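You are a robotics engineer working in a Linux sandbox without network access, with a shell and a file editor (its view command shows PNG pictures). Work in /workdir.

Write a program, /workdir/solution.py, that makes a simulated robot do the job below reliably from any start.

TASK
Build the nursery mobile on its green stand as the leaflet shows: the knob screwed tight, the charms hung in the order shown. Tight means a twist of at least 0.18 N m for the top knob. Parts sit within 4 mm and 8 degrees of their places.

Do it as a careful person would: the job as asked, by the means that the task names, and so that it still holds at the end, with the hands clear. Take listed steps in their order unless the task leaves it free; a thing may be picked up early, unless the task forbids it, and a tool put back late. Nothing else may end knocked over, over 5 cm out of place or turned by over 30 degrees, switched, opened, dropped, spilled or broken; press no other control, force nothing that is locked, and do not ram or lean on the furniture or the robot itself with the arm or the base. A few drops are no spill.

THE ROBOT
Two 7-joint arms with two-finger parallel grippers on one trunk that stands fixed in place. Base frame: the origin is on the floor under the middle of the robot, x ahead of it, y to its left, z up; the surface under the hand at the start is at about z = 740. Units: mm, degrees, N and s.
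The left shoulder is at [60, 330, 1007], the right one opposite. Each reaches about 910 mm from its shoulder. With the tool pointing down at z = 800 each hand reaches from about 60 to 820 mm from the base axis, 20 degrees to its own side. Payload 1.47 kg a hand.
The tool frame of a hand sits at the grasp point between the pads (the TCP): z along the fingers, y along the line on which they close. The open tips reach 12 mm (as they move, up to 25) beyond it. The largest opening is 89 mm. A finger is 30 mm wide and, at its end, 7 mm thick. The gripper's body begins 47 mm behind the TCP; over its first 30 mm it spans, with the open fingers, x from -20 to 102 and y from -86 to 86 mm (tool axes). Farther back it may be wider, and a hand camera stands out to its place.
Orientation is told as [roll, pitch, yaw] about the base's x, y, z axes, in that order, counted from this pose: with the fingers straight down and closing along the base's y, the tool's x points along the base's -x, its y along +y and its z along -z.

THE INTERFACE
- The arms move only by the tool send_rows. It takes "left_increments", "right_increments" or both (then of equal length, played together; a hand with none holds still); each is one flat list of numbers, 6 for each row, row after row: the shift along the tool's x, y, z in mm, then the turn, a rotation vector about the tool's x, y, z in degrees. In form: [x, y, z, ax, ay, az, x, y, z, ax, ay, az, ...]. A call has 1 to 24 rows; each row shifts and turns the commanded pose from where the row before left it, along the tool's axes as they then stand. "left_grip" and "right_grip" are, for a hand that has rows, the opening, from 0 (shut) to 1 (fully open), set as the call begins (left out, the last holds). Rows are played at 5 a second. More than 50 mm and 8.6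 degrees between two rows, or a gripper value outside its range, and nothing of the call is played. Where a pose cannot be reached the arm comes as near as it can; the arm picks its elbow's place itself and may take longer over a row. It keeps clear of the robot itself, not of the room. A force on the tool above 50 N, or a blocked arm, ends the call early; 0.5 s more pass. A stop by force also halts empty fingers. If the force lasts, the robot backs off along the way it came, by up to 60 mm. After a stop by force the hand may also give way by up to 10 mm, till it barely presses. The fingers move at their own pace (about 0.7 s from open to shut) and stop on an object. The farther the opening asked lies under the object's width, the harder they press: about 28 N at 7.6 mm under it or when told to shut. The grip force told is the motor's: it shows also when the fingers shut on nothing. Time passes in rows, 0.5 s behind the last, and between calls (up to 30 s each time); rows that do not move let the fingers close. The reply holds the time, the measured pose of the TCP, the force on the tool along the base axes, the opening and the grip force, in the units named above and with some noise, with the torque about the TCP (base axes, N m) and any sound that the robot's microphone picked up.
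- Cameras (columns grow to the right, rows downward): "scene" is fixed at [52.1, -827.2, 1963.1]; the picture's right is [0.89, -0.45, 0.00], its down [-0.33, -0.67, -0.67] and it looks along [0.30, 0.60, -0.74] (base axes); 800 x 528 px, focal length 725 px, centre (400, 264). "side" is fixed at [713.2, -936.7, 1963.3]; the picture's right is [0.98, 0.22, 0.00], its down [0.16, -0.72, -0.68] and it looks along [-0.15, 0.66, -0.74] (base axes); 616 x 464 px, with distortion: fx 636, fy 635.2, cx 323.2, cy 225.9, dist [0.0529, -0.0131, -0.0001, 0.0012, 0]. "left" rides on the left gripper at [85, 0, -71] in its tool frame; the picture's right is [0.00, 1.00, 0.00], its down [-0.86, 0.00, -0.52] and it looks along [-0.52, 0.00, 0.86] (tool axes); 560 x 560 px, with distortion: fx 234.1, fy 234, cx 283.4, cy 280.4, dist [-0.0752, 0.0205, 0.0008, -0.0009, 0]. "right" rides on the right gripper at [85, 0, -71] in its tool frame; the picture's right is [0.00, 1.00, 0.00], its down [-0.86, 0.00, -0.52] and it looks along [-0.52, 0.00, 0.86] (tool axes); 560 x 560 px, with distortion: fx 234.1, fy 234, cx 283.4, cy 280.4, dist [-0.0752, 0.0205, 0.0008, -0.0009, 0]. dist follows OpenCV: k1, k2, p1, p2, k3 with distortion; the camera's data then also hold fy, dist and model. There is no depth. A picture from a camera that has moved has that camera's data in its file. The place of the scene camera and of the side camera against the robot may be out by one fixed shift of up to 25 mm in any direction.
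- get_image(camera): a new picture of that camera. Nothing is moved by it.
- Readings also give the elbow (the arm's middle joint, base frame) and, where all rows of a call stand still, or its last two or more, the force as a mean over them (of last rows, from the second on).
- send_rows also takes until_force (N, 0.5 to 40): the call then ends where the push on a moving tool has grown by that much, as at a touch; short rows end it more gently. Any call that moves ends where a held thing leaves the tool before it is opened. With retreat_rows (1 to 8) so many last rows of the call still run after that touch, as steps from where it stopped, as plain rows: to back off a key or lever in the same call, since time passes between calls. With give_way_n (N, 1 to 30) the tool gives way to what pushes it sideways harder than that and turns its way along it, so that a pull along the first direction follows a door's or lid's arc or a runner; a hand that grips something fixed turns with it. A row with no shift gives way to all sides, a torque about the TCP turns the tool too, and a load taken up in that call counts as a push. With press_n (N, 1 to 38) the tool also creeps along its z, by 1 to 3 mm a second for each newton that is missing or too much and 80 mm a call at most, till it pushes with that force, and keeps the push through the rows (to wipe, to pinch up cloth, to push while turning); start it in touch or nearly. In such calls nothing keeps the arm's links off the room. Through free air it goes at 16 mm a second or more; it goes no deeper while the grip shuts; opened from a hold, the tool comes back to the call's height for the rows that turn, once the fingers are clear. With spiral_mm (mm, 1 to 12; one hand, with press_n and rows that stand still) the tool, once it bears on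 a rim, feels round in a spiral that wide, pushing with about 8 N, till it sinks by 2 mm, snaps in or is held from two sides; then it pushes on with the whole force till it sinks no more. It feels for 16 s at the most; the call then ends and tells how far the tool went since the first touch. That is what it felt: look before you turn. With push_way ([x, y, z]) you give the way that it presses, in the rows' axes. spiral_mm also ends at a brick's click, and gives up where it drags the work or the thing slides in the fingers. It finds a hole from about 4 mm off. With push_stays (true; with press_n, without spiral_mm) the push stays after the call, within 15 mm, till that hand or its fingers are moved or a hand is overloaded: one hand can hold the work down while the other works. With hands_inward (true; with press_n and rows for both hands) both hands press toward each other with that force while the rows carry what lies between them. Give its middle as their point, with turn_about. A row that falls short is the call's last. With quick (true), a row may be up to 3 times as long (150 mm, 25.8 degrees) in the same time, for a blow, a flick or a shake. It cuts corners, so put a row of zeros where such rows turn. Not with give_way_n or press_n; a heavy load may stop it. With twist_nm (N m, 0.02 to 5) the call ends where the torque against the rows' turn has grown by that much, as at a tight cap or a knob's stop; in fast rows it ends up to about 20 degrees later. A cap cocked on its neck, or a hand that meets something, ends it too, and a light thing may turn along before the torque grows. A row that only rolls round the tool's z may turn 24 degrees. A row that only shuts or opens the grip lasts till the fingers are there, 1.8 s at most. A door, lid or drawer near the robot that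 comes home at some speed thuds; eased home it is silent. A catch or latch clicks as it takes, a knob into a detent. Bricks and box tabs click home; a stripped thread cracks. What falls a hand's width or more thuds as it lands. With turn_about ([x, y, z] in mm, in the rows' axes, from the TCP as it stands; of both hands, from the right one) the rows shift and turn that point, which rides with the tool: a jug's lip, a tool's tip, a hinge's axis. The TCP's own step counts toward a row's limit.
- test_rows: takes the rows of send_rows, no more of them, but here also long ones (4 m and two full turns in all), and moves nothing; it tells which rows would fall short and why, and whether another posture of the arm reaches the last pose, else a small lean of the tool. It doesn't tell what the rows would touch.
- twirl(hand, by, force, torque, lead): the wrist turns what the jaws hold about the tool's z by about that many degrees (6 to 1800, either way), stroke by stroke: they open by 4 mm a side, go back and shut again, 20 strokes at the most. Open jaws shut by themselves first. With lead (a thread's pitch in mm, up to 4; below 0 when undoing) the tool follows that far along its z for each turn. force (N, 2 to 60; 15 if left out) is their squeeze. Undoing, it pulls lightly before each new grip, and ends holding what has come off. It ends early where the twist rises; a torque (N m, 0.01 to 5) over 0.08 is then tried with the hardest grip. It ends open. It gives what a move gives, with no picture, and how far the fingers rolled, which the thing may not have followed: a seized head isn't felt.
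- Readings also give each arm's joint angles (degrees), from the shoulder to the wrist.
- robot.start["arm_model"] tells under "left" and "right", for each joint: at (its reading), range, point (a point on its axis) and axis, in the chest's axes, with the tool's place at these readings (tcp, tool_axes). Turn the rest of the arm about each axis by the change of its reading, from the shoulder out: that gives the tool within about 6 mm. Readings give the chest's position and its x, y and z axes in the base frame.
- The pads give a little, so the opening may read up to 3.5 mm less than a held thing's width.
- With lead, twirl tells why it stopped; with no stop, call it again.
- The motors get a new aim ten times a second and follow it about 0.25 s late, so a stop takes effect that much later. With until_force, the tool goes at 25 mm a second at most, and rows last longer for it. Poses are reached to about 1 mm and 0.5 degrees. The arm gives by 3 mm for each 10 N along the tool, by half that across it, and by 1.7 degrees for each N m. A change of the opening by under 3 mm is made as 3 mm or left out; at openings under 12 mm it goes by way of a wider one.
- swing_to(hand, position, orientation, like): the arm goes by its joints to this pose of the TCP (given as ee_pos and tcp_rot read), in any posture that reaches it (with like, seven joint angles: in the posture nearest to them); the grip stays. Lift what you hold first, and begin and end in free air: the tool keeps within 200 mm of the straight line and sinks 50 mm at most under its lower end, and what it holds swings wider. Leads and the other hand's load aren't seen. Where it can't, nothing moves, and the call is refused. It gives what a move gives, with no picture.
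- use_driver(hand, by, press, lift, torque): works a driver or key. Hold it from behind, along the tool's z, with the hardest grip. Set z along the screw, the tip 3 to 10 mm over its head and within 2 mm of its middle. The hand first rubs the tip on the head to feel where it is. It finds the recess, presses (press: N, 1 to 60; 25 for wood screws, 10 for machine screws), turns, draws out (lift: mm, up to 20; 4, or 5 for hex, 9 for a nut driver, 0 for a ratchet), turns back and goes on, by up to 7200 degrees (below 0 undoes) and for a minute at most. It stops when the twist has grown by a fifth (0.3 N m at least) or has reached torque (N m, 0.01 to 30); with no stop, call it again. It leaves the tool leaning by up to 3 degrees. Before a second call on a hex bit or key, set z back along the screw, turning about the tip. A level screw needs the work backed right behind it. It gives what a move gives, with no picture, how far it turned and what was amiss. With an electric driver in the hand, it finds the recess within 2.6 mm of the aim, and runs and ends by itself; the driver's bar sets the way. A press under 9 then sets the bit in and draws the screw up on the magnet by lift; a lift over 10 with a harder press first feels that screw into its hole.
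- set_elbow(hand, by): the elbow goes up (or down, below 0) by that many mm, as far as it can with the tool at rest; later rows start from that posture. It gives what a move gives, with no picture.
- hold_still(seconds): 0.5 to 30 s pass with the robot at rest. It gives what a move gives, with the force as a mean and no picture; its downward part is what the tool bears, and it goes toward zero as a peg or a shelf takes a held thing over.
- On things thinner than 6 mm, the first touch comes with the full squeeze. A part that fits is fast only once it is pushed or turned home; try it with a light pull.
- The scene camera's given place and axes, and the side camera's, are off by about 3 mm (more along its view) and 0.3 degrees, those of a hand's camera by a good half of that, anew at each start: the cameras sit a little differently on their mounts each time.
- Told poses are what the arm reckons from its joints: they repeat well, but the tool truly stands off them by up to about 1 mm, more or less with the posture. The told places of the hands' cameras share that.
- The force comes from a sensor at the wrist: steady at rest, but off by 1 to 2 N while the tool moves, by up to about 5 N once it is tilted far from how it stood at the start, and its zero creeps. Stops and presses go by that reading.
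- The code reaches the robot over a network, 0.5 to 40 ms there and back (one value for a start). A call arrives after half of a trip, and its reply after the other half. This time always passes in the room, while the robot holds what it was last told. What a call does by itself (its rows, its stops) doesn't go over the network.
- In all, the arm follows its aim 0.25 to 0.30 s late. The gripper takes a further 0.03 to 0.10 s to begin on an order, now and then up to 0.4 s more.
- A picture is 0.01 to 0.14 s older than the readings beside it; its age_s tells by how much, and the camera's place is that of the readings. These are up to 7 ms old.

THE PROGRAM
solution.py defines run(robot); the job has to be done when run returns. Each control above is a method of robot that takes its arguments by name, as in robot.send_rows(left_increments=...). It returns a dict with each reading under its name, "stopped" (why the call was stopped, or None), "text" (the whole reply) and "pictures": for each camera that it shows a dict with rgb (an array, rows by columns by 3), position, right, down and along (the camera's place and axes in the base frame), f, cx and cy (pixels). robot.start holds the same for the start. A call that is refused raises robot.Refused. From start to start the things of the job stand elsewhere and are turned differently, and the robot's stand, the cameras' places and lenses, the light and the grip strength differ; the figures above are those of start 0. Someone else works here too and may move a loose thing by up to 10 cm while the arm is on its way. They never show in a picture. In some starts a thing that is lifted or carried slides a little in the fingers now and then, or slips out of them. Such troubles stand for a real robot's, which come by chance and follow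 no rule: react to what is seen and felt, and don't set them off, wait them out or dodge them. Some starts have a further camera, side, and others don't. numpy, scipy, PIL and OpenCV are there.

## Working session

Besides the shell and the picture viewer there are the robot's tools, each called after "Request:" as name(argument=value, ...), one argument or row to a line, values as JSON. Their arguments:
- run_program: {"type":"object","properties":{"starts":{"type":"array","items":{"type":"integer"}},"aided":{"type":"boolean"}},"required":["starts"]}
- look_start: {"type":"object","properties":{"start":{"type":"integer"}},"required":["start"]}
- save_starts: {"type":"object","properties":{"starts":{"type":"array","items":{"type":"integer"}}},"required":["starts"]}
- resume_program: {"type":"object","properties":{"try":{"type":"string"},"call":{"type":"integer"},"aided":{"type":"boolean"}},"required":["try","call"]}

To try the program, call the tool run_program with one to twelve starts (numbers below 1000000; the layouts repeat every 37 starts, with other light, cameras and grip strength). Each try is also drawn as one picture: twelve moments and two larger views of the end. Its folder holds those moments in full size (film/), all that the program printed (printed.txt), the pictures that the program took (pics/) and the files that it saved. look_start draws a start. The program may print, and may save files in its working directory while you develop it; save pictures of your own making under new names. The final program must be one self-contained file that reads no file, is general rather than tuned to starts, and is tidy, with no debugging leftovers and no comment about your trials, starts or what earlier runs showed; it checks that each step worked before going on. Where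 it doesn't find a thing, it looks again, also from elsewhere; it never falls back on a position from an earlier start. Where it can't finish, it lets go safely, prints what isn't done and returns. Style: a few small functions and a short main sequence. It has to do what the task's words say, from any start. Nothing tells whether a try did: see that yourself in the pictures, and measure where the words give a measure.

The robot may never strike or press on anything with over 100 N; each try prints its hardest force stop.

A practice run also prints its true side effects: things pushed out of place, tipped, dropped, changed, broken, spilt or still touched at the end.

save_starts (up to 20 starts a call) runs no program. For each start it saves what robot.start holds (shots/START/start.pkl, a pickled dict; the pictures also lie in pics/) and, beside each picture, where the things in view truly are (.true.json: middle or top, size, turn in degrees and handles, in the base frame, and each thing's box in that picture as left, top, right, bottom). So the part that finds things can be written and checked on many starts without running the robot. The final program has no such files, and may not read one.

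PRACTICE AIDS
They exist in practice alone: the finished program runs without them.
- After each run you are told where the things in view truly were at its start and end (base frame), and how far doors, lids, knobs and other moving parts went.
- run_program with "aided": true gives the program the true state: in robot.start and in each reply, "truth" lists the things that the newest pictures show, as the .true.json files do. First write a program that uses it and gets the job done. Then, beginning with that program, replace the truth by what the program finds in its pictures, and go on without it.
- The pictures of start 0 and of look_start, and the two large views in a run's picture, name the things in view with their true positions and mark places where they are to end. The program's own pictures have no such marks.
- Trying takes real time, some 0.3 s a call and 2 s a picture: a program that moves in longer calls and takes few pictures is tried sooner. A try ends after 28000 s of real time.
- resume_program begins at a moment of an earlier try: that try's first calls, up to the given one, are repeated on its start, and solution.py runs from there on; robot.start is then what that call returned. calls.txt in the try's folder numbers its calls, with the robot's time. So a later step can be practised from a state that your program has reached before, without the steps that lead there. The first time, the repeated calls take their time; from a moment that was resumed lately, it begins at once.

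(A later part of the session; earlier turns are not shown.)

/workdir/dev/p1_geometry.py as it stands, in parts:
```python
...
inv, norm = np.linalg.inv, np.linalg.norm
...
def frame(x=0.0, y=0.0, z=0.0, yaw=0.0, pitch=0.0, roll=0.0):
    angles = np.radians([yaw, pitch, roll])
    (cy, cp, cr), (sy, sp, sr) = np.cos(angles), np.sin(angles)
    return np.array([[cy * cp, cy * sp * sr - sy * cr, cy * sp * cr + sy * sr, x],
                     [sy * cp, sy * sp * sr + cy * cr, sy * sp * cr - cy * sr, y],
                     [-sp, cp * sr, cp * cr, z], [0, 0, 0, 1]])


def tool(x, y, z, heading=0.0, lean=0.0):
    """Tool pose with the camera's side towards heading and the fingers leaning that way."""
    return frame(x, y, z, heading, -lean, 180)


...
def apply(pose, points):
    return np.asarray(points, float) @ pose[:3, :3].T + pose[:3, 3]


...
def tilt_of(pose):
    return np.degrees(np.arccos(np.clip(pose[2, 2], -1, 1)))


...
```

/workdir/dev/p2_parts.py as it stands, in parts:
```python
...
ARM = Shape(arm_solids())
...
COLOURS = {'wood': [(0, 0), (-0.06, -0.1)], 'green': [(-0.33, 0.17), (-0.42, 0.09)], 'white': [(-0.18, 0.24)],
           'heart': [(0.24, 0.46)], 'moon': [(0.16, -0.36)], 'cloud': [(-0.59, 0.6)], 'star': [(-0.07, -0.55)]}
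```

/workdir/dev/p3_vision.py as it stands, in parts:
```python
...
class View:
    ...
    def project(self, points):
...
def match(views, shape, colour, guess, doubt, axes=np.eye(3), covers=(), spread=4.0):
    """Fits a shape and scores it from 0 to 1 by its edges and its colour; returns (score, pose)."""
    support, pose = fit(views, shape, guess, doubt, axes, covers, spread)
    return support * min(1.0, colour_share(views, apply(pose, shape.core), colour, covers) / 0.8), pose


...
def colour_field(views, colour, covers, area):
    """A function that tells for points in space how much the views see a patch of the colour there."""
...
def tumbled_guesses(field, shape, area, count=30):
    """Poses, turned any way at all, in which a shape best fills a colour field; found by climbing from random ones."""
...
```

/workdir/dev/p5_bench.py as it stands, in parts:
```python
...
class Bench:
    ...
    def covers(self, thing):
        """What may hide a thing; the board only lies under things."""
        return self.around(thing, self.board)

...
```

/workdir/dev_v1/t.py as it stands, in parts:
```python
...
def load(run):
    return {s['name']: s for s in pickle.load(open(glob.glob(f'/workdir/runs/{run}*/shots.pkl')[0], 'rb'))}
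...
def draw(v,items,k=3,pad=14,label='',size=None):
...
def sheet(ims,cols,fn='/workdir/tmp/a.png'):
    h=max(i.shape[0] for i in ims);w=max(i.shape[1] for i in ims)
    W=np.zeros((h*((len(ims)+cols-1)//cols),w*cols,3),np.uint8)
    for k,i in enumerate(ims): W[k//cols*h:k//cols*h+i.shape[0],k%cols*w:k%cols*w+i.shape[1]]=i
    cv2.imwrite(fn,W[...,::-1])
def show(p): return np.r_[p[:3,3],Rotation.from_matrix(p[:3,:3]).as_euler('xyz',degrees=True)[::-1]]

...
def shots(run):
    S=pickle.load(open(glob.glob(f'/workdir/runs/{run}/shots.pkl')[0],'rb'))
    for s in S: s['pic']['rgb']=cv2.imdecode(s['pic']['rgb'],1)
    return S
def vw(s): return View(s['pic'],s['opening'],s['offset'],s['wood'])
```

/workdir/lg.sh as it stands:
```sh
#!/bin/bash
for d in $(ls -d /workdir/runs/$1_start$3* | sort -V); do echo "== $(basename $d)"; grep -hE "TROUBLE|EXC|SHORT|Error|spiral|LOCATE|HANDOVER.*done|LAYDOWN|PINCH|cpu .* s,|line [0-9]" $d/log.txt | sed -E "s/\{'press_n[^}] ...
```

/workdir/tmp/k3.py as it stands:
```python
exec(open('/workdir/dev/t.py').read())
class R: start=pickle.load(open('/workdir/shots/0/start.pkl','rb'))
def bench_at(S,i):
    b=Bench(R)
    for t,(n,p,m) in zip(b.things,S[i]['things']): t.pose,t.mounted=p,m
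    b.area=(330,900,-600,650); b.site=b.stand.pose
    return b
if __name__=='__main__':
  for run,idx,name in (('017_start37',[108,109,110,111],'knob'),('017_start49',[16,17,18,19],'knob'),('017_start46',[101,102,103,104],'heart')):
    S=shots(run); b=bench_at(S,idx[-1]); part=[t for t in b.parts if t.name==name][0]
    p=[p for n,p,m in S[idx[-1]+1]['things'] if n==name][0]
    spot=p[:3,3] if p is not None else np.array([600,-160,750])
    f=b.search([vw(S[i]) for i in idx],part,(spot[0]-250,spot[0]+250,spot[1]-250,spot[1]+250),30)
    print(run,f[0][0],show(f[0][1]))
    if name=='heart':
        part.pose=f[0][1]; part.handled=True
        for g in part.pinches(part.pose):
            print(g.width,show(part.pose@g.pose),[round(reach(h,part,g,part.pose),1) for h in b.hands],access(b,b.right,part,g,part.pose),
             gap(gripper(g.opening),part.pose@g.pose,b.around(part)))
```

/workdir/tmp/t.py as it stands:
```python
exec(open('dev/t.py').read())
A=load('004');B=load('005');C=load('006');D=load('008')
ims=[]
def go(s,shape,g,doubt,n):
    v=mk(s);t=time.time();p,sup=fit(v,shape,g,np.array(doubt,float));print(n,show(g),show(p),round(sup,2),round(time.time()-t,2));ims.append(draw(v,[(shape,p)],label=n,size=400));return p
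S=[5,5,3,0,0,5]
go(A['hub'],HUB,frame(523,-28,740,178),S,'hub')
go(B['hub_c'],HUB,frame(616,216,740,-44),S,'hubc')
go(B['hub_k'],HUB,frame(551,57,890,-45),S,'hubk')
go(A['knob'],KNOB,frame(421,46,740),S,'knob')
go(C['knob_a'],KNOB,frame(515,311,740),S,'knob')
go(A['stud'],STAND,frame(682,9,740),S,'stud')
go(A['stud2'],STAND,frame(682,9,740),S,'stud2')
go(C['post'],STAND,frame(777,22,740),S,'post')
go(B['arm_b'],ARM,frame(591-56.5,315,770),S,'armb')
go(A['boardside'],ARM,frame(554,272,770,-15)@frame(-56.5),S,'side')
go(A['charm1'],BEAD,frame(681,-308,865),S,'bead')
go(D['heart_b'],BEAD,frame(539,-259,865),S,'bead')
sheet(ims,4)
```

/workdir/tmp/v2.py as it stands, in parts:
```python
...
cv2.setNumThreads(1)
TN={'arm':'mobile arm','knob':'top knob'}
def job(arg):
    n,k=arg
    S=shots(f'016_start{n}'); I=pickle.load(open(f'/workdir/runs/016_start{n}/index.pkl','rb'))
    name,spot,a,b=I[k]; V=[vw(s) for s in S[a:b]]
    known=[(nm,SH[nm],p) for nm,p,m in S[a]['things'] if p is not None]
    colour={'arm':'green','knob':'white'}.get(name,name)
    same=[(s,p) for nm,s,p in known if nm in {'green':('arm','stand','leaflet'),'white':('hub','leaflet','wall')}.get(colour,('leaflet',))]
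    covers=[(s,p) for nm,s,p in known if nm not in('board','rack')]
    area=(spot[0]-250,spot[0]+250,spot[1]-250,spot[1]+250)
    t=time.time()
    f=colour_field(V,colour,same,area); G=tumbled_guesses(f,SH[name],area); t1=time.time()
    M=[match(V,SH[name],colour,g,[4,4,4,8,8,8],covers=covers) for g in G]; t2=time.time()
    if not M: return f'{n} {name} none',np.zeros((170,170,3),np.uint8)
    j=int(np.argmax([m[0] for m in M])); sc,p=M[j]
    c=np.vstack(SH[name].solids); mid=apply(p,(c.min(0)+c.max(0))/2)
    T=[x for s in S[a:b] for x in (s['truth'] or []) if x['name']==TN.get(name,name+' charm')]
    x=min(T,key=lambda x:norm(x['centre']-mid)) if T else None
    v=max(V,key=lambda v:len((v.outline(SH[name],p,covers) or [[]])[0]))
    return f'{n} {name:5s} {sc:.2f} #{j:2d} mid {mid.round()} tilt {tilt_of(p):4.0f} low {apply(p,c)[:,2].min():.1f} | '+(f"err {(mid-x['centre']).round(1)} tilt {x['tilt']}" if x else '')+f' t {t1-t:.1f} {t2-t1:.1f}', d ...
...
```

```bash
cd /workdir && for n in 38 41 42; do echo == $n; grep -m1 -B7 -A1 TROUBLE runs/018_start$n/log.txt | grep -v stock | sed -E 's/J \[[^]]*\]//; s/ +/ /g' | cut -c1-200; done
```

```text
== 38
 162.4 c103 send_rows left {'until_force': 3.5} [637.7 -31.1 934.4] F [0.0, -0.3, 0.3] w 11.8 stopped in row 12 (left hand): the force on the tool changed by as much as was asked; the 
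 162.4 c103 lower 0.3
 168.2 c108 refit #21 arm score 0.94 [627.9 1.5 912. -70.2 5.2 2.7] d [ 1.4 0.6 -0.5 2.2 5.3 3. ]
 168.2 c108 plan arm [529. 205.9 770. -3.8 0. 0. ] left proper lean 0 twist 10 cpu 0.0
 172.4 c111 refit #22 arm score 0.75 [529.5 205.9 770. -4.1 0. 0. ] d [ 0.5 -0. -0. -0.3 0. 0. ]
 180.5 c115 refit #23 arm score 0.89 [529.4 204.5 770. -4. 0. 0. ] d [-0. -1.4 -0. 0.1 0. 0. ]
 185.9 c120 send_rows left {'until_force': 4.5} [571.4 201.9 800.9] F [0.0, -0.2, -0.3] w 34.0 stopped in row 4 (left hand): the force on the tool changed by as much as was asked; the c
 185.9 c120 TROUBLE #23 ('the left hand met something at the arm',) ['fetch', 'take', 'pick', 'close_on'] last match 0.89
 218.2 c137 search arm 6 views 0.72 [515. 180. 775.] 0.54 [621. 203. 852.]
== 41
 207.2 c133 send_rows left {'until_force': 3.5} [552.2 20.5 931. ] F [0.0, 0.0, 0.4] w 12.0 stopped in row 13 (left hand): the force on the tool changed by as much as was asked; the 
 207.2 c133 lower -0.4
 211.4 c138 refit #26 arm score 0.92 [ 591.6 34.2 911.5 -161.9 4.9 -2.7] d [ 0.5 0.1 -0.1 -1.5 4.7 -2.9]
 211.4 c138 plan arm [583.6 339.9 770. 8. -0. -0. ] left proper lean 10 twist 7 cpu 0.0
 217.4 c141 refit #27 arm score 0.76 [582.4 340. 770. 7.7 -0. 0. ] d [-1.1 0.3 0. -0.4 0. 0. ]
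 224.7 c144 refit #28 arm score 0.95 [582.1 339.2 770. 7.8 0. 0. ] d [-0.4 -0.8 -0. 0.1 0. -0. ]
 229.5 c148 send_rows left {'until_force': 4.5} [621.1 343.8 804.8] F [0.0, 0.3, 0.6] w 33.6 stopped in row 3 (left hand): the force on the tool changed by as much as was asked; the c
 229.5 c148 TROUBLE #28 ('the left hand met something at the arm',) ['fetch', 'take', 'pick', 'close_on'] last match 0.95
 260.8 c165 search arm 6 views 0.88 [596. 318. 770.]
== 42
 277.8 c167 refit #31 hub score 0.95 [534.2 127.1 890.2 23.2 -2.3 2.1] d [ 0.3 0.3 -0.5 -0. -2. 1.1]
 281.4 c170 load #32 arm w 12.1 sup 0.89 d [-0.2 0.1 -0. -0.5 -0.1 0.3]
 287.5 c175 lower -0.9
 291.7 c180 refit #33 arm score 0.91 [551.1 133.8 911.8 22.1 2.9 1.7] d [ 0.4 0.2 -0.1 -1.4 2.9 1.5]
 291.7 c180 plan arm [518.4 512.4 770. -8.4 0. 0. ] left proper lean 0 twist -28 cpu 0.0
 295.0 c183 refit #34 arm score 0.73 [517.1 512.7 770. -8.4 0. 0. ] d [-1.3 0.1 -0. -0.1 0. 0. ]
 303.5 c187 refit #35 arm score 0.88 [516.5 511.9 770. -8.4 0. 0. ] d [-0.4 -0.9 -0. 0. 0. 0. ]
 312.2 c195 TROUBLE #35 ('the fingers did not close on the arm',) ['fetch', 'take', 'pick', 'close_on'] last match 0.88
 344.2 c211 swing_to left [ 621.3 69.7 1089.1] F [0.4, 0.0, 0.5] w 12.1 
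```

```bash
cd /workdir && grep -A26 "FIXTURE knob" runs/018_start38/log.txt | grep -v stock | sed -E 's/J \[[^]]*\]//; s/ +/ /g' | cut -c1-210 | tail -22;  echo; grep -A26 "FIXTURE knob" runs/018_start39/log.txt | grep -v stock | sed -E 's/J \[[^]]*\]//; s/ +/ /g' | cut -c1-210 | tail -22
```

```text
 715.8 c418 LOCATE #87 knob [393.8 168.7 765.1 90.2 -38.2 132.3]
 715.8 c418 plan knob [393.8 168.7 765.1 90.2 -38.2 132.3] right PINCH lean 0 twist -27 cpu 0.1
 729.1 c420 set_elbow left {'hand': 'left', 'by': 200} [ 278.6 418.4 1099.1] F [-0.1, -0.4, -0.1] w 23.7 
 742.8 c425 refit #88 knob score 0.95 [392.9 168. 765.1 89.7 -38.2 132.3] d [-0.5 -0.3 -0.9 0.2 -0.2 -0.3]
 752.0 c433 grip right w 48.8 of 50 at [ 395.4 169. 778.7 29. 0.2 -179.7] slope [0 0]
 752.0 c433 HANDOVER right begins
 766.2 c441 refit #90 knob score 0.91 [ 563.3 -12.1 1066.1 -166.6 -26.6 55.9] d [-0.3 -0.1 -0.5 1.3 1.1 -1.4]
 772.8 c446 grip left w 28.1 of 28 at [ 561.5 20.1 1084.7 9.9 -6.5 119.6] slope [0 0]
 780.3 c450 set_elbow right {'hand': 'right', 'by': 200} [ 280.2 -419.9 1099.5] F [0.1, 0.3, 0.0] w 64.8 
 780.3 c450 HANDOVER right done
 783.0 c452 refit #91 hub score 0.90 [620.1 19.5 890.7 22.5 -1. 0.4] d [ 0.4 -0.9 0.7 -0.4 -1. 0.4]
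 787.4 c455 load #92 knob w 28.1 sup 0.90 d [ 0. 0. 0.6 0. -0.2 0.1]
 792.8 c460 send_rows left {'until_force': 3.5} [618. 16.9 964.7] F [0.2, -0.6, 0.6] w 28.1 stopped in row 5 (left hand): the force on the tool changed by as much as was asked; the c
 792.8 c460 lower 0.2
 799.7 c462 TROUBLE #92 ('the thread of the knob has not caught',) ['build', 'start_knob'] last match 0.90
 800.8 c463 send_rows left {'until_force': 6} [620.6 25.8 971.7] F [-4.3, 4.3, 3.4] w 28.1 stopped in row 2 (left hand): the force on the tool changed by as much as was asked; the c
 826.8 c480 swing_to left [ 618.4 71.2 1089.9] F [0.5, 0.2, -0.2] w 39.6 
 832.6 c484 swing_to left [ 511. 68.7 1090.3] F [0.4, -0.1, -0.3] w 39.6 
 836.8 c486 set_elbow left {'hand': 'left', 'by': 200} [ 280.5 419.9 1099. ] F [0.0, -0.2, 0.4] w 39.6 
 836.8 c486 search knob 6 views 0.93 [617. 26. 928.] 0.16 [ 471. -180. 795.]
 856.7 c494 search knob 4 views 0.85 [618. 25. 927.] 0.02 [621. 22. 740.]
 856.7 c494 LOCATE #102 knob [617.9 25.3 927.2 23.2 0. 0. ]

 445.0 c277 LOCATE #59 knob [539.7 534.5 740.2 -0.9 0. 0. ]
 445.0 c277 plan knob [539.7 534.5 740.2 -0.9 0. 0. ] left proper lean 0 twist 6 cpu 0.1
 465.1 c284 refit #60 knob score 0.79 [539.6 533.9 740.2 -0.9 0. 0. ] d [-0.2 -0.6 0. -0. 0. 0. ]
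 476.7 c296 grip left w 27.5 of 28 at [540. 534.5 774.3 29.4 0.3 179.8] slope [0 0]
 482.8 c299 refit #61 hub score 0.85 [440.2 20.3 890.1 12.4 -0.3 0.3] d [-1.2 -1.2 0.1 -0.4 -0.3 0.3]
 486.9 c302 load #62 knob w 27.5 sup 0.88 d [ 0.3 0.3 0.9 0. 0.4 -0.2]
 491.3 c307 send_rows left {'until_force': 3.5} [439.9 20.2 962.6] F [-0.5, -0.1, 0.4] w 27.5 stopped in row 5 (left hand): the force on the tool changed by as much as was asked; the c
 491.3 c307 lower 1.4
 498.2 c309 TROUBLE #62 ('the thread of the knob has not caught',) ['build', 'start_knob'] last match 0.85
 532.6 c327 refit #69 hub score 0.87 [440.2 21. 889.7 12. -0.5 0.9] d [-2.1 -3.2 -0.3 6.2 -0.5 0.9]
 536.5 c330 load #70 knob w 27.5 sup 0.90 d [ 1. 0.7 -0.1 -0. -1.9 1.4]
 541.9 c335 send_rows left {'until_force': 3.5} [440.9 21.4 961.8] F [1.2, -0.6, 0.0] w 27.5 stopped in row 5 (left hand): the force on the tool changed by as much as was asked; the c
 541.9 c335 lower 0.5
 547.9 c337 send_rows left {'until_force': 3.5} [439.6 19.4 961.2] F [0.0, -2.8, -0.5] w 27.5 stopped in row 5 (left hand): the force on the tool changed by as much as was asked; the c
 551.6 c341 refit #71 knob score 0.91 [ 439.9 19.8 928. -139.1 0. -0. ] d [-0.5 -0.1 0.1 -0. 0.3 -0.2]
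 555.3 c344 refit #72 knob score 0.78 [ 439.9 19.8 927.7 -139.1 0.1 -0.1] d [-0.1 0. -0.3 -0. 0. -0.1]
 606.6 c346 twirl left {'hand': 'left', 'by': 720, 'torque': 0.26, 'lead': 1.5} [439.1 20.8 959.5] F [-0.1, 0.1, 0.2] w 42.0 
 656.5 c347 twirl left {'hand': 'left', 'by': 720, 'torque': 0.26, 'lead': 1.5} [440. 20.4 956.6] F [-0.2, 0.0, 0.5] w 42.0 
 702.8 c348 twirl left {'hand': 'left', 'by': 720, 'torque': 0.26, 'lead': 1.5} [440.2 20.8 953.7] F [-0.1, 0.1, 0.4] w 41.6 the twist at the wrist rose to the torque asked for
 706.3 c352 refit #73 knob score 0.78 [439.7 20.6 921. 12.1 0. 0.1] d [-0.6 -0.3 1. 0. 0. 0.1]
 706.3 c352 plan heart [ 520.3 -248.6 865. 26.5 -0. 0. ] right proper lean 15 twist 20 cpu 0.1
 711.3 c354 set_elbow left {'hand': 'left', 'by': 200} [ 279.6 418.6 1099.4] F [0.0, 0.2, 0.5] w 49.5 
```

```bash
cd /workdir && for n in 40 41 42 43; do echo == $n; grep -A400 -m1 "FIXTURE heart" runs/018_start$n/log.txt | grep -E "TROUBLE|LOCATE|plan|HANDOVER.*done|LAYDOWN|SHORT" | grep -v "not to be seen" | sed -E "s/J \[[^]]*\]//; s/ +/ /g; s/'build', //; s/last match.*//;s/^ ?[0-9.]+ c/c/" | cut -c1-120 | head -24; done
```

```text
== 40
c280 TROUBLE #45 ('FIXTURE heart at [ 648. -290. 1085.]',) ['hang_charm', 'fetch'] 
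c304 LOCATE #55 heart [ 578.4 -405.8 763.7 147.4 -0.7 -104.5]
c304 plan heart [ 578.4 -405.8 763.7 147.4 -0.7 -104.5] right PINCH lean 40 twist 96 cpu 2.7
c314 TROUBLE #56 ('the right hand met something at the heart',) ['fetch', 'take', 'pick', 'close_on'] 
c341 LOCATE #66 heart [ 612.1 -430.5 759.1 179.8 86. -52.5]
c349 LOCATE #70 moon [ 627.6 -425.3 865.2 -29.7 0. 0. ]
c349 TROUBLE #70 ('no hand can get at the heart',) ['fetch', 'fetch', 'take', 'plan_pick'] 
c373 LOCATE #80 moon [ 627.2 -425.4 865.8 -29.2 0. 0. ]
c381 LOCATE #84 star [ 657.8 -367.4 864.8 170.4 0. 0. ]
c381 plan moon [ 627.2 -425.4 865.8 -29.2 0. 0. ] right proper lean 15 twist -24 cpu 0.0
c397 TROUBLE #85 ('FIXTURE moon at [ 511. -79. 1091.]',) ['hang_charm', 'fetch'] 
== 41
c374 TROUBLE #76 ('FIXTURE heart at [ 516. -186. 1091.]',) ['hang_charm', 'fetch'] 
c397 LOCATE #86 heart [499.9 60.9 748.3 101.6 87.8 10.9]
c397 plan heart [499.9 60.9 748.3 101.6 87.8 10.9] left PINCH lean 40 twist -90 cpu 4.5
c411 LAYDOWN heart [504.3 299.7 747.8 101.7 87.8 10.9]
c427 LOCATE #91 heart [ 505.4 300.6 748.4 -155.3 -84.7 66.3]
c427 plan heart [ 505.4 300.6 748.4 -155.3 -84.7 66.3] left PINCH lean 0 twist -82 cpu 0.0
c461 HANDOVER left done
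c473 plan moon [ 503.4 -393.3 865. -5. 0. 0. ] right proper lean 25 twist 4 cpu 0.0
c492 TROUBLE #99 ('FIXTURE moon at [ 516. -178. 1093.]',) ['hang_charm', 'fetch'] 
c516 LOCATE #109 moon [ 541. -6.6 748.9 -157.3 80.8 83.3]
c516 TROUBLE #109 ('no hand can get at the moon',) ['fetch', 'fetch', 'take', 'plan_pick'] 
c531 plan cloud [ 520.7 -196. 865. -5. 0. 0. ] left proper lean 35 twist 66 cpu 0.0
c554 TROUBLE #117 ('FIXTURE cloud at [ 476. -193. 1079.]',) ['hang_charm', 'fetch'] 
c580 LOCATE #127 cloud [ 481.3 -412.7 764. -1.4 0.6 104.4]
c580 plan cloud [ 481.3 -412.7 764. -1.4 0.6 104.4] right PINCH lean 40 twist 137 cpu 3.3
c594 LAYDOWN cloud [451.4 226.2 752.1 -91.2 0.6 104.4]
c614 LOCATE #132 cloud [452.5 225.7 752.1 -91.5 -0.9 104.4]
c614 plan cloud [452.5 225.7 752.1 -91.5 -0.9 104.4] left PINCH lean 0 twist 13 cpu 0.2
c642 HANDOVER left done
c662 plan star [ 509.2 -327.5 865. -5. 0. 0. ] right proper lean 15 twist -7 cpu 0.0
== 42
c328 TROUBLE #61 ('FIXTURE heart at [ 561. -153. 998.]',) ['hang_charm', 'fetch'] 
c351 LOCATE #71 heart [590. -11.8 753.7 169.1 -0.2 113.7]
c351 TROUBLE #71 ('no hand can get at the heart',) ['fetch', 'fetch', 'take', 'plan_pick'] 
c367 plan moon [ 583.2 -287.2 865. -7.3 -0. 0. ] right proper lean 25 twist -17 cpu 0.0
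c386 TROUBLE #79 ('FIXTURE moon at [ 544. -282. 1006.]',) ['hang_charm', 'fetch'] 
c409 LOCATE #89 moon [ 564.7 -141.8 760.5 -5.9 1.4 -98.8]
c409 TROUBLE #89 ('no hand can get at the moon',) ['fetch', 'fetch', 'take', 'plan_pick'] 
c424 plan cloud [608.4 -90.8 865. -7.3 -0. 0. ] left proper lean 25 twist 42 cpu 0.0
c446 TROUBLE #97 ('FIXTURE cloud at [ 568. -85. 1056.]',) ['hang_charm', 'fetch'] 
c470 LOCATE #107 cloud [574.7 -86.5 836.1 173.2 0. 0. ]
c470 plan cloud [574.7 -86.5 836.1 173.2 0. 0. ] right PINCH lean 0 twist -25 cpu 1.1
c484 LAYDOWN cloud [480.1 -75. 824. -97.3 -0. -0. ]
c499 LOCATE #112 cloud [479.7 -74. 824. 82.1 0. 0. ]
c499 plan cloud [479.7 -74. 824. 82.1 0. 0. ] right proper lean 45 twist 82 cpu 0.0
c530 plan star [ 591.6 -221.7 865. -7.3 -0. 0. ] right proper lean 15 twist -23 cpu 0.0
c550 TROUBLE #118 ('FIXTURE star at [ 555. -212. 1025.]',) ['hang_charm', 'fetch'] 
c573 LOCATE #128 star [ 456.5 -256.7 750.6 46.2 84.1 -161.5]
c573 plan star [ 456.5 -256.7 750.6 46.2 84.1 -161.5] right PINCH lean 20 twist 21 cpu 0.3
c607 HANDOVER right done
c636 TROUBLE #138 ('the arm is not where it should be',) ['inspect', 'sight'] 
c661 TROUBLE #148 ('the arm is not where it should be',) ['inspect', 'sight'] 
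c684 TROUBLE #158 ('the arm is not where it should be',) ['inspect', 'sight'] 
c707 TROUBLE #168 ('the arm is not where it should be',) ['inspect', 'sight'] 
c730 TROUBLE #178 ('the arm is not where it should be',) ['inspect', 'sight'] 
== 43
c239 TROUBLE #41 ('FIXTURE heart at [ 569. -223. 1051.]',) ['hang_charm', 'fetch'] 
c262 LOCATE #51 heart [ 452.5 -162.1 750.6 -139.3 81.5 72.9]
c262 plan heart [ 452.5 -162.1 750.6 -139.3 81.5 72.9] right PINCH lean 0 twist -53 cpu 3.3
c300 HANDOVER right done
c320 plan moon [ 611.1 -352.1 865. 1.2 0. 0. ] right proper lean 15 twist 4 cpu 0.0
c353 plan cloud [ 606.9 -154.1 865. 1.2 0. 0. ] right proper lean 25 twist -23 cpu 0.0
c393 plan star [ 609.7 -286.1 865. 1.2 0. 0. ] right proper lean 15 twist -4 cpu 0.0
```

```bash
cd /workdir && cat > tmp/k4.py <<'E'
exec(open('/workdir/tmp/k3.py').read().split("if __name__")[0])
CASES=[('018_start40',66,'heart'),('018_start41',109,'moon'),('018_start42',71,'heart'),('018_start42',89,'moon'),('017_start46',104,'heart')]
def case(run,i,name):
    S=shots(run); k=next(j for j in range(i+1,len(S)) if [p for n,p,m in S[j]['things'] if n==name][0] is not None)
    b=bench_at(S,k)
    for t,(n,p,m) in zip(b.things,S[i]['things']):
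        if p is not None: t.pose=p
    return S,b,[t for t in b.parts if t.name==name][0]
if __name__=='__main__':
    ims=[]
    for run,i,name in CASES[:4]:
        S,b,part=case(run,i,name)
        for j in (i-3,i-1): ims.append(draw(vw(S[j]),[(part.shape,part.pose)],size=280,pad=75,label=f'{run[-2:]} {j}'))
    sheet(ims,4)
E
python3 tmp/k4.py
```

```text
(no output)
```

View /workdir/tmp/a.png

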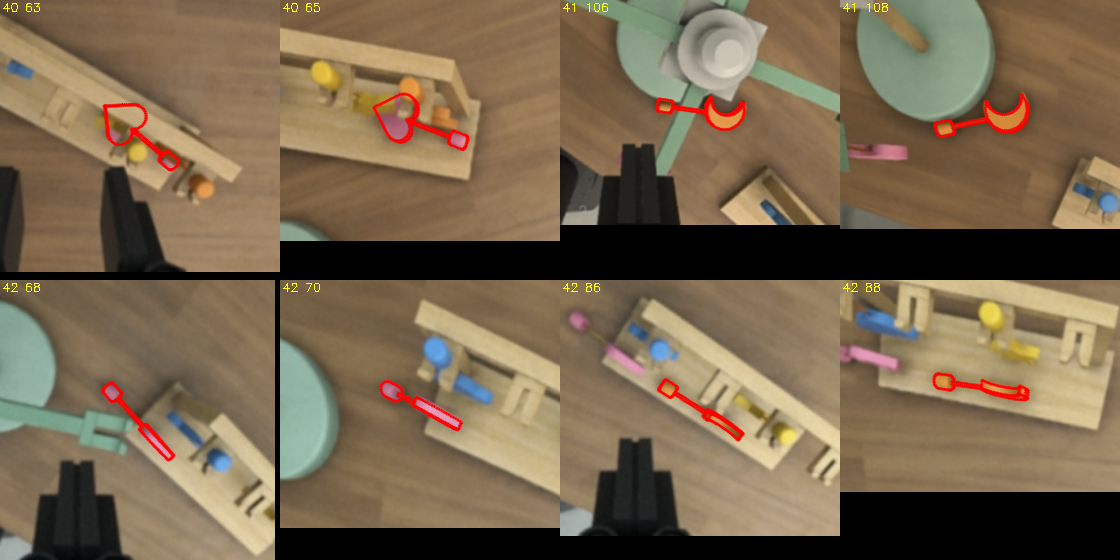

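```bash
cd /workdir && grep -B7 -m1 "inspect" runs/018_start42/log.txt | sed -E 's/J \[[^]]*\]//; s/ +/ /g' | cut -c1-150; echo; grep -B8 -A0 -m1 "has not stayed" runs/018_start41/log.txt | sed -E 's/J \[[^]]*\]//; s/ +/ /g' | cut -c1-170; grep -A14 -m1 "has not stayed" runs/018_start41/log.txt | grep -E "LOCATE|plan|grip|lower" | cut -c1-140; echo; grep -B3 -m1 "met something at the heart" runs/018_start40/log.txt | sed -E 's/J \[[^]]*\]//; s/ +/ /g' | cut -c1-170; grep -h " of 3 " runs/018*/log.txt | cut -c1-60; grep -h "cpu.* s," runs/018*/log.txt; tail -32 runs/018_start43/log.txt | grep refit | tail -9 | cut -c1-140
```

```text
1153.1 c609 refit #132 arm score 0.85 [541.5 110.8 912. -67.4 0. -0. ] d [ 0.1 0. -0. 0.5 0. -0. ]
1159.4 c612 load #133 star w 16.0 sup 0.84 d [ 0.3 -0. -0. 0.6 0.2 0.3]
1171.0 c622 lower -2.2
1174.5 c626 refit #134 star score 0.91 [581. 16.9 919.3 34.3 0.8 0.3] d [ 0.4 0.1 -0.7 11.8 0.8 0.3]
1179.6 c630 swing_to left [ 594. 191.7 1046.1] F [0.7, -0.5, 0.7] w 33.7 
1186.3 c636 refit #138 hub score 0.93 [532.8 126.1 890. 23.4 -0. 0. ] d [-2.3 -0.6 0. 1.3 0. 0. ]
1186.3 c636 refit #138 arm score 0.52 [ 515.5 120.6 911.8 -156.3 1.4 -15.1] d [-0.7 -0.1 0.8 -0.8 -4.6 0.8]
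1186.3 c636 TROUBLE #138 ('the arm is not where it should be',) ['build', 'inspect', 'sight'] last match 0.31

 296.2 c177 refit #39 arm score 0.96 [594.1 318.3 769.2 6.2 0.1 8.4] d [-1.4 0.2 -0. -0.3 -0. 0. ]
 305.1 c185 grip left w 12.0 of 12 at [ 633.6 319.3 790.7 4.7 -10. -171.4] slope [0 0]
 310.0 c188 refit #40 hub score 0.95 [610.4 41.5 890.6 18.1 -2.6 2.6] d [ 1.2 2.3 0.6 0.5 -2.6 2.6]
 313.6 c191 load #41 arm w 12.0 sup 0.88 d [ 0.7 0.3 1. -0.2 -0.9 0. ]
 319.6 c196 lower -1.8
 320.6 c197 SOUND ['heard: thud']
 324.0 c201 refit #42 arm score 0.03 [626.5 45.8 913.7 18.4 -1. -0.8] d [-1.2 0. 2.1 0.3 -1.2 -0.6]
 332.3 c209 refit #46 arm score 0.02 [627. 48.2 911.8 16.8 0.7 0.4] d [ 0.1 2.2 0.3 -1.3 0.5 0.6]
 332.3 c209 TROUBLE #46 ('the arm has not stayed in its place',) ['build', 'fit_arm', 'confirm'] last match 0.01
 384.6 c232  LOCATE #56 arm [ 684.2  218.1  748.   -83.    -1.6 -171.1]
 384.6 c232  plan arm [ 684.2  218.1  748.   -83.    -1.6 -171.1] left PINCH lean 40 twist -98 cpu 0.7
 410.3 c243   grip left w 24.0 of 25 at [ 695.   128.7  771.7  -83.2  -40.2 -179.6] slope [0 0]
 437.3 c261   grip right w 12.4 of 12 at [ 556.   -16.8 1110.7  -65.1   56.4 -154.3] slope [0 0]

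 583.5 c304 plan heart [ 578.4 -405.8 763.7 147.4 -0.7 -104.5] right PINCH lean 40 twist 96 cpu 2.7
 604.1 c309 refit #56 heart score 0.72 [ 577.3 -405.9 763.7 147.7 -0.7 -104.5] d [ 0.9 -0.2 0.7 -0.1 -0.3 0. ]
 610.6 c314 send_rows right {'until_force': 4.5} [ 581. -394. 797.6] F [-0.2, 0.1, 2.2] w 18.0 stopped in row 5 (right hand): the force on the tool changed by as much as 
 610.6 c314 TROUBLE #56 ('the right hand met something at the heart',) ['fetch', 'take', 'pick', 'close_on'] last match 0.63
 871.1 c437   grip left w 2.9 of 3 at [ 505.1  278.9  766.9 
1199.4 c623   grip left w 2.9 of 3 at [473.  225.6 774.7  -1
1117.5 c586   grip right w 2.9 of 3 at [ 471.6 -248.4  774. 
 567.6 c277   grip right w 2.8 of 3 at [ 469.2 -174.5  765.4
1215.7 c686 cpu 202 s, 172 pictures, elbow y 493
1070.6 c574 cpu 121 s, 156 pictures, elbow y 468
1113.6 c597 cpu 128 s, 170 pictures, elbow y 382
1319.3 c707 cpu 135 s, 148 pictures, elbow y 446
1346.8 c732 cpu 155 s, 179 pictures, elbow y 539
 780.2 c435 cpu 44 s, 77 pictures, elbow y 404
 771.9 c433   refit #76 hub score 0.90 [480.7   9.7 890.   11.1   0.   -0. ] d [ 1.   0.7 -0.   0.5  0.  -0. ]
 771.9 c433   refit #76 arm score 0.88 [476.7  27.8 911.5 101.2  -0.1  -0.3] d [ 0.2  0.6 -0.5 -0.1 -0.1 -0.3]
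 771.9 c433   refit #76 arm score 0.94 [498.3  13.1 911.8  12.5  -0.2   0.1] d [-0.4  0.1 -0.2  0.6 -0.2  0.1]
 771.9 c433   refit #76 arm score 0.84 [483.8  -8.7 911.8 -77.9   0.2   0.7] d [ 0.3 -0.3 -0.2 -0.3  0.2  0.7]
 771.9 c433   refit #76 arm score 0.93 [ 462.3    6.   911.7 -167.8    0.3    0.4] d [ 0.7  0.1 -0.3 -0.1  0.3  0.4]
 771.9 c433   refit #76 heart score 0.84 [361.8 -15.4 918.9  14.4  -0.6   0.1] d [-0.1  0.7 -0.7 -2.4  0.3  0.1]
 771.9 c433   refit #76 moon score 0.73 [457.5 129.2 919.8  11.6   0.3   1.4] d [-0.3  1.2 -0.4 -1.3  0.9  1. ]
 771.9 c433   refit #76 cloud score 0.62 [597.6  36.2 919.7  11.   -0.3   0.4] d [-0.3  2.2 -1.2 -3.4 -1.7  0.6]
 771.9 c433   refit #76 star score 0.89 [ 504.8 -108.1  918.3   11.7   -0.2    0.1] d [-0.7 -0.2 -2.1  7.9 -2.8 -0.4]
```

```bash
cd /workdir && grep -A9 -m1 "met something at the arm" runs/018_start41/log.txt | grep -v stock | sed -E 's/J \[[^]]*\]//; s/ +/ /g' | cut -c1-150 | tail -8; grep -A30 -m1 "did not close" runs/018_start42/log.txt | grep -E "LOCATE|refit|load|grip|lower" | sed -E 's/ +/ /g' | cut -c1-140 | head -9; cat > tmp/k5.py <<'E'
exec(open('/workdir/dev/t.py').read())
S=shots('018_start41'); ims=[]
for i in (39,41):
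    s=S[i]; v=vw(s)
    if s['load']: p=v.tool@s['held']
    else: p=min((p for n,p,m in s['things'] if n=='arm' and p is not None),key=lambda p:norm(p[:2,3]-(594,318)))
    ims.append(draw(v,[(ARM,p)],size=400,pad=60,label=f'{i}'))
    print([ (x['centre'],x['yaw'],x['tilt']) for x in s['truth'] if 'arm' in x['name']])
sheet(ims,2)
E
python3 tmp/k5.py
```

```text
 260.8 c165 search arm 6 views 0.88 [596. 318. 770.]
 282.4 c173 search arm 4 views 0.84 [596. 318. 769.]
 282.4 c173 LOCATE #38 arm [595.5 318.2 769.2 6.4 0.1 8.4]
 282.4 c173 plan arm [595.5 318.2 769.2 6.4 0.1 8.4] left proper lean 13 twist 15 cpu 0.1
 296.2 c177 refit #39 arm score 0.96 [594.1 318.3 769.2 6.2 0.1 8.4] d [-1.4 0.2 -0. -0.3 -0. 0. ]
 305.1 c185 grip left w 12.0 of 12 at [ 633.6 319.3 790.7 4.7 -10. -171.4] slope [0 0]
 310.0 c188 refit #40 hub score 0.95 [610.4 41.5 890.6 18.1 -2.6 2.6] d [ 1.2 2.3 0.6 0.5 -2.6 2.6]
 313.6 c191 load #41 arm w 12.0 sup 0.88 d [ 0.7 0.3 1. -0.2 -0.9 0. ]
 366.9 c223 LOCATE #45 arm [507.5 438.6 771.8 -5. 0.2 3.1]
 391.9 c232 LOCATE #49 knob [480.2 -99.4 740.7 0.2 0. 0. ]
 415.9 c238 refit #50 arm score 0.84 [506.6 438.5 771.8 -4.9 0.2 3.1] d [-0.8 -0.1 0. 0.1 0. -0. ]
 422.4 c243 grip left w 12.1 of 12 at [ 548.1 433.7 790.5 -4.5 0.2 -176.8] slope [0 0]
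 428.6 c246 refit #51 hub score 0.89 [533.8 126.5 890. 22. -0.1 0.2] d [-0.1 -0.1 0. -0.4 -0.1 0.2]
 432.4 c249 load #52 arm w 12.1 sup 0.83 d [ 0.1 0.2 -1.5 0.2 -0.4 -0.5]
 438.6 c254 lower 0.1
 443.0 c259 refit #53 arm score 0.84 [526.8 142.8 911.7 112.1 4.1 0.7] d [-0.4 0.5 -0.5 0.1 4. 0.8]
 455.6 c263 refit #54 knob score 0.80 [ 480. -100.4 740.7 0.2 0. 0. ] d [-0.2 -1. 0. -0. 0. 0. ]
[([631.0, 396.0, 766.0], 8.0, 0), ([650.0, 324.0, 781.0], 6.0, 180), ([539.0, 17.0, 904.0], -162.0, 5), ([633.0, -31.0, 904.0], -71.0, 6), ([508.0, -329.0, 828.0], -95.0, 0), ([520.0, -197.0, 832.0], -95.0, 0), ([503.0, -394.0, 827.0], -95.0, 0), ([514.0, -263.0, 827.0], -95.0, 0), ([501.0, -295.0, 804.0], 175.0, 0)]
[([631.0, 396.0, 766.0], 8.0, 0), ([681.0, 63.0, 956.0], 18.0, 179), ([539.0, 17.0, 904.0], -162.0, 5), ([633.0, -31.0, 904.0], -71.0, 6), ([508.0, -329.0, 828.0], -95.0, 0), ([520.0, -197.0, 832.0], -95.0, 0), ([503.0, -394.0, 827.0], -95.0, 0), ([514.0, -263.0, 827.0], -95.0, 0), ([501.0, -295.0, 804.0], 175.0, 0)]
```

View /workdir/tmp/a.png

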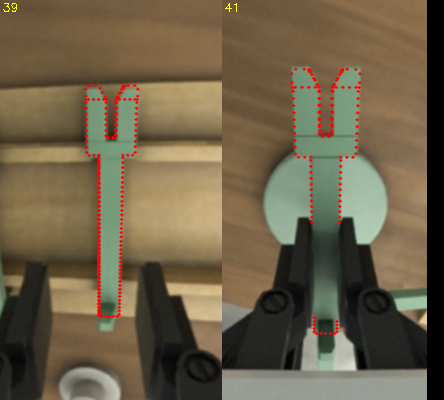

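```bash
cd /workdir && grep -h TROUBLE runs/01[234]_*/log.txt | sed -E "s/.*TROUBLE #[0-9]+ \(//; s/last match.*//" | sort | uniq -c | sort -rn | head -12 | cut -c1-140; grep -n "def pick" -A22 dev_v1/p6*.py dev_v1/p7*.py 2>/dev/null | cut -d- -f3- | head -30; cat > tmp/k6.py <<'E'
exec(open('/workdir/tmp/k3.py').read().split("if __name__")[0])
S=shots('018_start41'); b=bench_at(S,38); part=[t for t in b.arms if t.pose is None][0]
V=[vw(S[i]) for i in range(35,39)]
p=frame(595.5,318.2,769.2,6.4,0.1,8.4)
for r in (0,90,180,270):
    s,q=match(V,ARM,'green',p@frame(z=4,roll=r)@frame(z=-4),[4,4,4,8,8,8],covers=b.covers(part)); print(r,round(s,2),show(q))
E
python3 tmp/k6.py
```

```text
      5 'the arm is not where it should be',) ['build', 'fit_arm', 'confirm', 'sight'] 
      4 'the arm has slipped out of the fingers',) ['look_at', 'travel', 'move', 'send'] 
      4 'no hand can get at the knob',) ['build', 'start_knob', 'fetch', 'plan'] 
      3 'the right hand met something on its way',) ['build', 'hang_charm', 'feel'] 
      3 'the left hand met something on its way',) ['build', 'fit_arm', 'fetch', 'feel'] 
      3 'the left hand cannot reach its place',) ['fetch', 'look_at', 'travel', 'settle'] 
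      3 'the knob is not to be seen',) ['take_stock', 'place'] 
      3 'the hub does not go into its seat',) ['build', 'fit_hub', 'seat'] 
      3 'no hand can get at the moon',) ['build', 'hang_charm', 'fetch', 'plan'] 
      3 'no hand can get at the arm',) ['build', 'fit_arm', 'fetch', 'plan'] 
      3 'an arm is not to be seen',) ['take_stock', 'find_arms'] 
      1 'the stand is not where it should be',) ['build', 'set_stand', 'fetch', 'sight'] 
0 0.8 [595.57 317.96 769.43   6.39   0.25   5.86]
90 0.44 [595.16 318.7  773.22   9.08  -0.62  99.86]
180 0.84 [ 595.5   317.3   776.95    6.31   -0.38 -176.33]
270 0.45 [596.38 311.   771.56   8.78  -0.4  -81.45]
```

```bash
cd /workdir && cat >> tmp/k6.py <<'E'
def filled(v,shape,pose,colour):
    mask=np.zeros(v.labels.shape,np.uint8)
    for s in shape.solids: cv2.fillConvexPoly(mask,cv2.convexHull((v.project(apply(pose,s))*16).round().astype(np.int32)),1,cv2.LINE_8,4)
    return (v.labels[mask>0]==list(COLOURS).index(colour)).sum(), mask.sum()
def test(V,p,covers):
    out=[]
    for r in (0,90,180,270):
        s,q=match(V,ARM,'green',p@frame(z=4,roll=r)@frame(z=-4),[4,4,4,8,8,8],covers=covers)
        f=np.sum([filled(v,ARM,q,'green') for v in V],0)
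        out.append(f'{s:.2f} {f[0]:4d} t{tilt_of(q):3.0f}')
    return ' | '.join(out)
print(test(V,p,b.covers(part)))
for n in range(1,7):
    S=shots(f'016_start{n}'); I=pickle.load(open(f'/workdir/runs/016_start{n}/index.pkl','rb'))
    for name,spot,a,c in I:
        if name!='arm': continue
        V=[vw(s) for s in S[a:c]]; known=[(nm,SH[nm],p) for nm,p,m in S[a]['things'] if p is not None]
        same=[(s,p) for nm,s,p in known if nm in ('arm','stand','leaflet')]; covers=[(s,p) for nm,s,p in known if nm!='board']
        area=(spot[0]-250,spot[0]+250,spot[1]-250,spot[1]+250)
        M=[match(V,ARM,'green',g,[4,4,4,8,8,8],covers=covers) for g in tumbled_guesses(colour_field(V,'green',same,area),ARM,area,12)]
        if not M: continue
        s,p=max(M,key=itemgetter(0)); T=[x for s in S[a:c] for x in (s['truth'] or []) if x['name']=='mobile arm']
        x=min(T,key=lambda x:norm(x['centre']-apply(p,(56,0,0))))
        print(n,test(V,p,covers),'truth',x['tilt'],round(norm(x['centre']-apply(p,(56,0,-3)))))
E
python3 tmp/k6.py | tail -n +5
```

```text
Traceback (most recent call last):
  File "/workdir/tmp/k6.py", line 18, in <module>
    print(test(V,p,b.covers(part)))
          ~~~~^^^^^^^^^^^^^^^^^^^^
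  File "/workdir/tmp/k6.py", line 16, in test
    out.append(f'{s:.2f} {f[0]:4d} t{tilt_of(q):3.0f}')
                         ^^^^^^^^^
ValueError: Unknown format code 'd' for object of type 'float'
```

```bash
cd /workdir && sed -i 's/{f\[0\]:4d}/{f[0]:4.0f}/' tmp/k6.py && python3 tmp/k6.py | tail -n +5
```

```text
0.80 3708 t  6 | 0.44 2796 t100 | 0.84 3728 t176 | 0.45 2765 t 81
1 0.80 3255 t 89 | 0.47 2975 t167 | 0.67 2813 t 95 | 0.48 2944 t 18 truth 90 1
1 0.83 4959 t 93 | 0.38 4620 t171 | 0.72 4489 t 87 | 0.46 4636 t  3 truth 90 1
1 0.81 4460 t  3 | 0.47 3401 t 86 | 0.74 4430 t175 | 0.44 3345 t 87 truth 0 1
2 0.83 3129 t 91 | 0.43 2951 t174 | 0.67 2846 t 89 | 0.44 2948 t  4 truth 90 2
2 0.85 3788 t 11 | 0.43 2836 t102 | 0.76 3760 t169 | 0.49 2976 t 74 truth 9 3
2 0.82 4634 t  4 | 0.47 3467 t 83 | 0.76 4642 t176 | 0.43 3444 t 87 truth 0 2
3 0.85 4624 t178 | 0.38 3385 t 87 | 0.81 4504 t  2 | 0.37 3395 t 88 truth 179 3
3 0.88 3562 t179 | 0.38 2725 t 86 | 0.82 3536 t  1 | 0.48 2718 t 87 truth 179 2
3 0.90 2091 t 13 | 0.43 1403 t 98 | 0.82 2084 t167 | 0.37 1419 t 81 truth 0 4
4 0.80 3008 t 97 | 0.28 2953 t168 | 0.68 2679 t 82 | 0.36 2963 t  5 truth 90 2
4 0.91 3615 t178 | 0.46 2685 t 95 | 0.87 3543 t  2 | 0.48 2665 t 88 truth 179 1
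4 0.84 4324 t  5 | 0.51 3397 t 87 | 0.78 4313 t173 | 0.47 3316 t 86 truth 0 2
5 0.82 3404 t178 | 0.39 2491 t 91 | 0.80 3361 t  1 | 0.43 2539 t 90 truth 179 1
5 0.86 3951 t  9 | 0.46 2883 t 79 | 0.80 3918 t172 | 0.41 2909 t 89 truth 9 2
5 0.82 4511 t  1 | 0.39 3372 t 89 | 0.75 4501 t179 | 0.39 3349 t 87 truth 0 1
6 0.70 10869 t  5 | 0.33 8686 t 96 | 0.64 10866 t175 | 0.34 8539 t 84 truth 5 7
6 0.88 4415 t  9 | 0.39 3276 t 81 | 0.79 4396 t171 | 0.41 3523 t 96 truth 9 1
6 0.83 4753 t 13 | 0.44 3527 t 79 | 0.77 4703 t167 | 0.37 3498 t 90 truth 13 2
```

```bash
cd /workdir && cat > tmp/solution_w.py <<'E'
import numpy as np
def run(robot):
    print({k:v for k,v in robot.start.items() if k.startswith('left_') })
    for k in range(8):
        r=robot.send_rows(left_increments=[0,0,-2,0,0,0,0,0,0,0,0,0,0,0,0,0,0,0,0,0,0,0,0,0])
        print(r['left_ee_pos'],r['left_contact_force'],r['left_torque'])
E
cp tmp/solution_w.py solution.py; grep -E "c46[0-3] " runs/018_start38/log.txt | cut -c1-220
```

```text
 792.8 c460     send_rows left {'until_force': 3.5} [618.   16.9 964.7] F [0.2, -0.6, 0.6] w 28.1 J [ 43  32 -13  75  -8  70  78] stopped in row 5 (left hand): the force on the tool changed by as much as was asked; the c
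 792.8 c460   lower 0.2
 799.7 c462 TROUBLE #92 ('the thread of the knob has not caught',) ['build', 'start_knob'] last match 0.90
 800.8 c463     send_rows left {'until_force': 6} [620.6  25.8 971.7] F [-4.3, 4.3, 3.4] w 28.1 J [ 11  31  18  78   5  68 -73] stopped in row 2 (left hand): the force on the tool changed by as much as was asked; the c
```

Request:
resume_program(
  try="018_start38",
  call=461,
  aided=true,
)

```text
start 38: the program ran to its end; ended at 808 s after 8 calls; force stops 0; side effects: mobile knob is still touched; picture: runs/019_start38/film.png
truly, at the start (base frame, mm): mobile stand middle [697.0, 12.0, 835.0], turned 97.0 degrees; mobile hub middle [485.0, 7.0, 751.0], turned -52.0 degrees; mobile arm middle [593.0, 300.0, 766.0], turned -4.0 degrees; mobile arm middle [589.0, 251.0, 766.0], turned -4.0 degrees; mobile arm middle [586.0, 201.0, 766.0], turned -4.0 degrees; mobile arm middle [582.0, 151.0, 766.0], turned -4.0 degrees; star charm middle [526.0, -297.0, 828.0], turned -64.0 degrees; cloud charm middle [469.0, -177.0, 832.0], turned -64.0 degrees; moon charm middle [554.0, -356.0, 827.0], turned -64.0 degrees; heart charm middle [497.0, -237.0, 827.0], turned -64.0 degrees; top knob middle [426.0, 240.0, 756.0], turned 24.0 degrees; charm stand middle [502.0, -271.0, 804.0], turned -154.0 degrees; parts board middle [589.0, 226.0, 755.0], turned -94.0 degrees
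truly, at the end (base frame, mm): mobile stand middle [620.0, 24.0, 840.0], turned 97.0 degrees; mobile hub middle [620.0, 25.0, 907.0], turned -68.0 degrees; mobile arm middle [689.0, 53.0, 912.0], turned 22.0 degrees; mobile arm middle [551.0, -4.0, 912.0], turned -158.0 degrees; mobile arm middle [592.0, 94.0, 912.0], turned 112.0 degrees; mobile arm middle [648.0, -44.0, 912.0], turned -68.0 degrees; star charm middle [526.0, -297.0, 828.0], turned -64.0 degrees; cloud charm middle [469.0, -177.0, 832.0], turned -64.0 degrees; moon charm middle [554.0, -356.0, 827.0], turned -64.0 degrees; heart charm middle [497.0, -237.0, 827.0], turned -64.0 degrees; top knob middle [620.0, 24.0, 948.0], turned 83.0 degrees; parts board middle [589.0, 225.0, 755.0], turned -94.0 degrees; charm stand middle [502.0, -271.0, 804.0], turned -154.0 degrees
{'left_ee_pos': [620.2, 22.6, 964.3], 'left_tcp_rot': [-0.1, 15.2, 82.6], 'left_contact_force': [0.2, -2.6, 0.1], 'left_torque': [0.03, -0.06, 0.05], 'left_gripper_width': 28.1, 'left_finger_force': 28.0, 'left_joint angles': [11.1, 31.2, 17.7, 78.6, 5.8, 66.5, -73.5], 'left_elbow': [247.9, 277.0, 1231.8]}
[619.7, 22.8, 964.5] [1.0, -4.3, 0.1] [-0.03, -0.16, 0.01]
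[619.8, 24.0, 964.9] [0.7, -3.8, -0.1] [-0.05, -0.16, 0.01]
[619.3, 24.4, 965.2] [0.6, -3.3, -0.2] [-0.04, -0.19, 0.0]
[620.2, 25.9, 966.4] [0.2, -0.2, -8.0] [0.06, -0.01, 0.01]
[620.8, 26.1, 968.6] [-0.2, -0.1, -7.5] [0.1, -0.06, 0.02]
[620.2, 26.9, 970.1] [-0.1, -0.3, -7.8] [0.1, -0.06, 0.02]
[620.7, 27.1, 972.3] [0.0, -0.1, -7.9] [0.07, -0.05, 0.01]
[620.6, 28.1, 974.1] [-0.1, -0.2, -7.7] [0.09, -0.07, 0.02]
```

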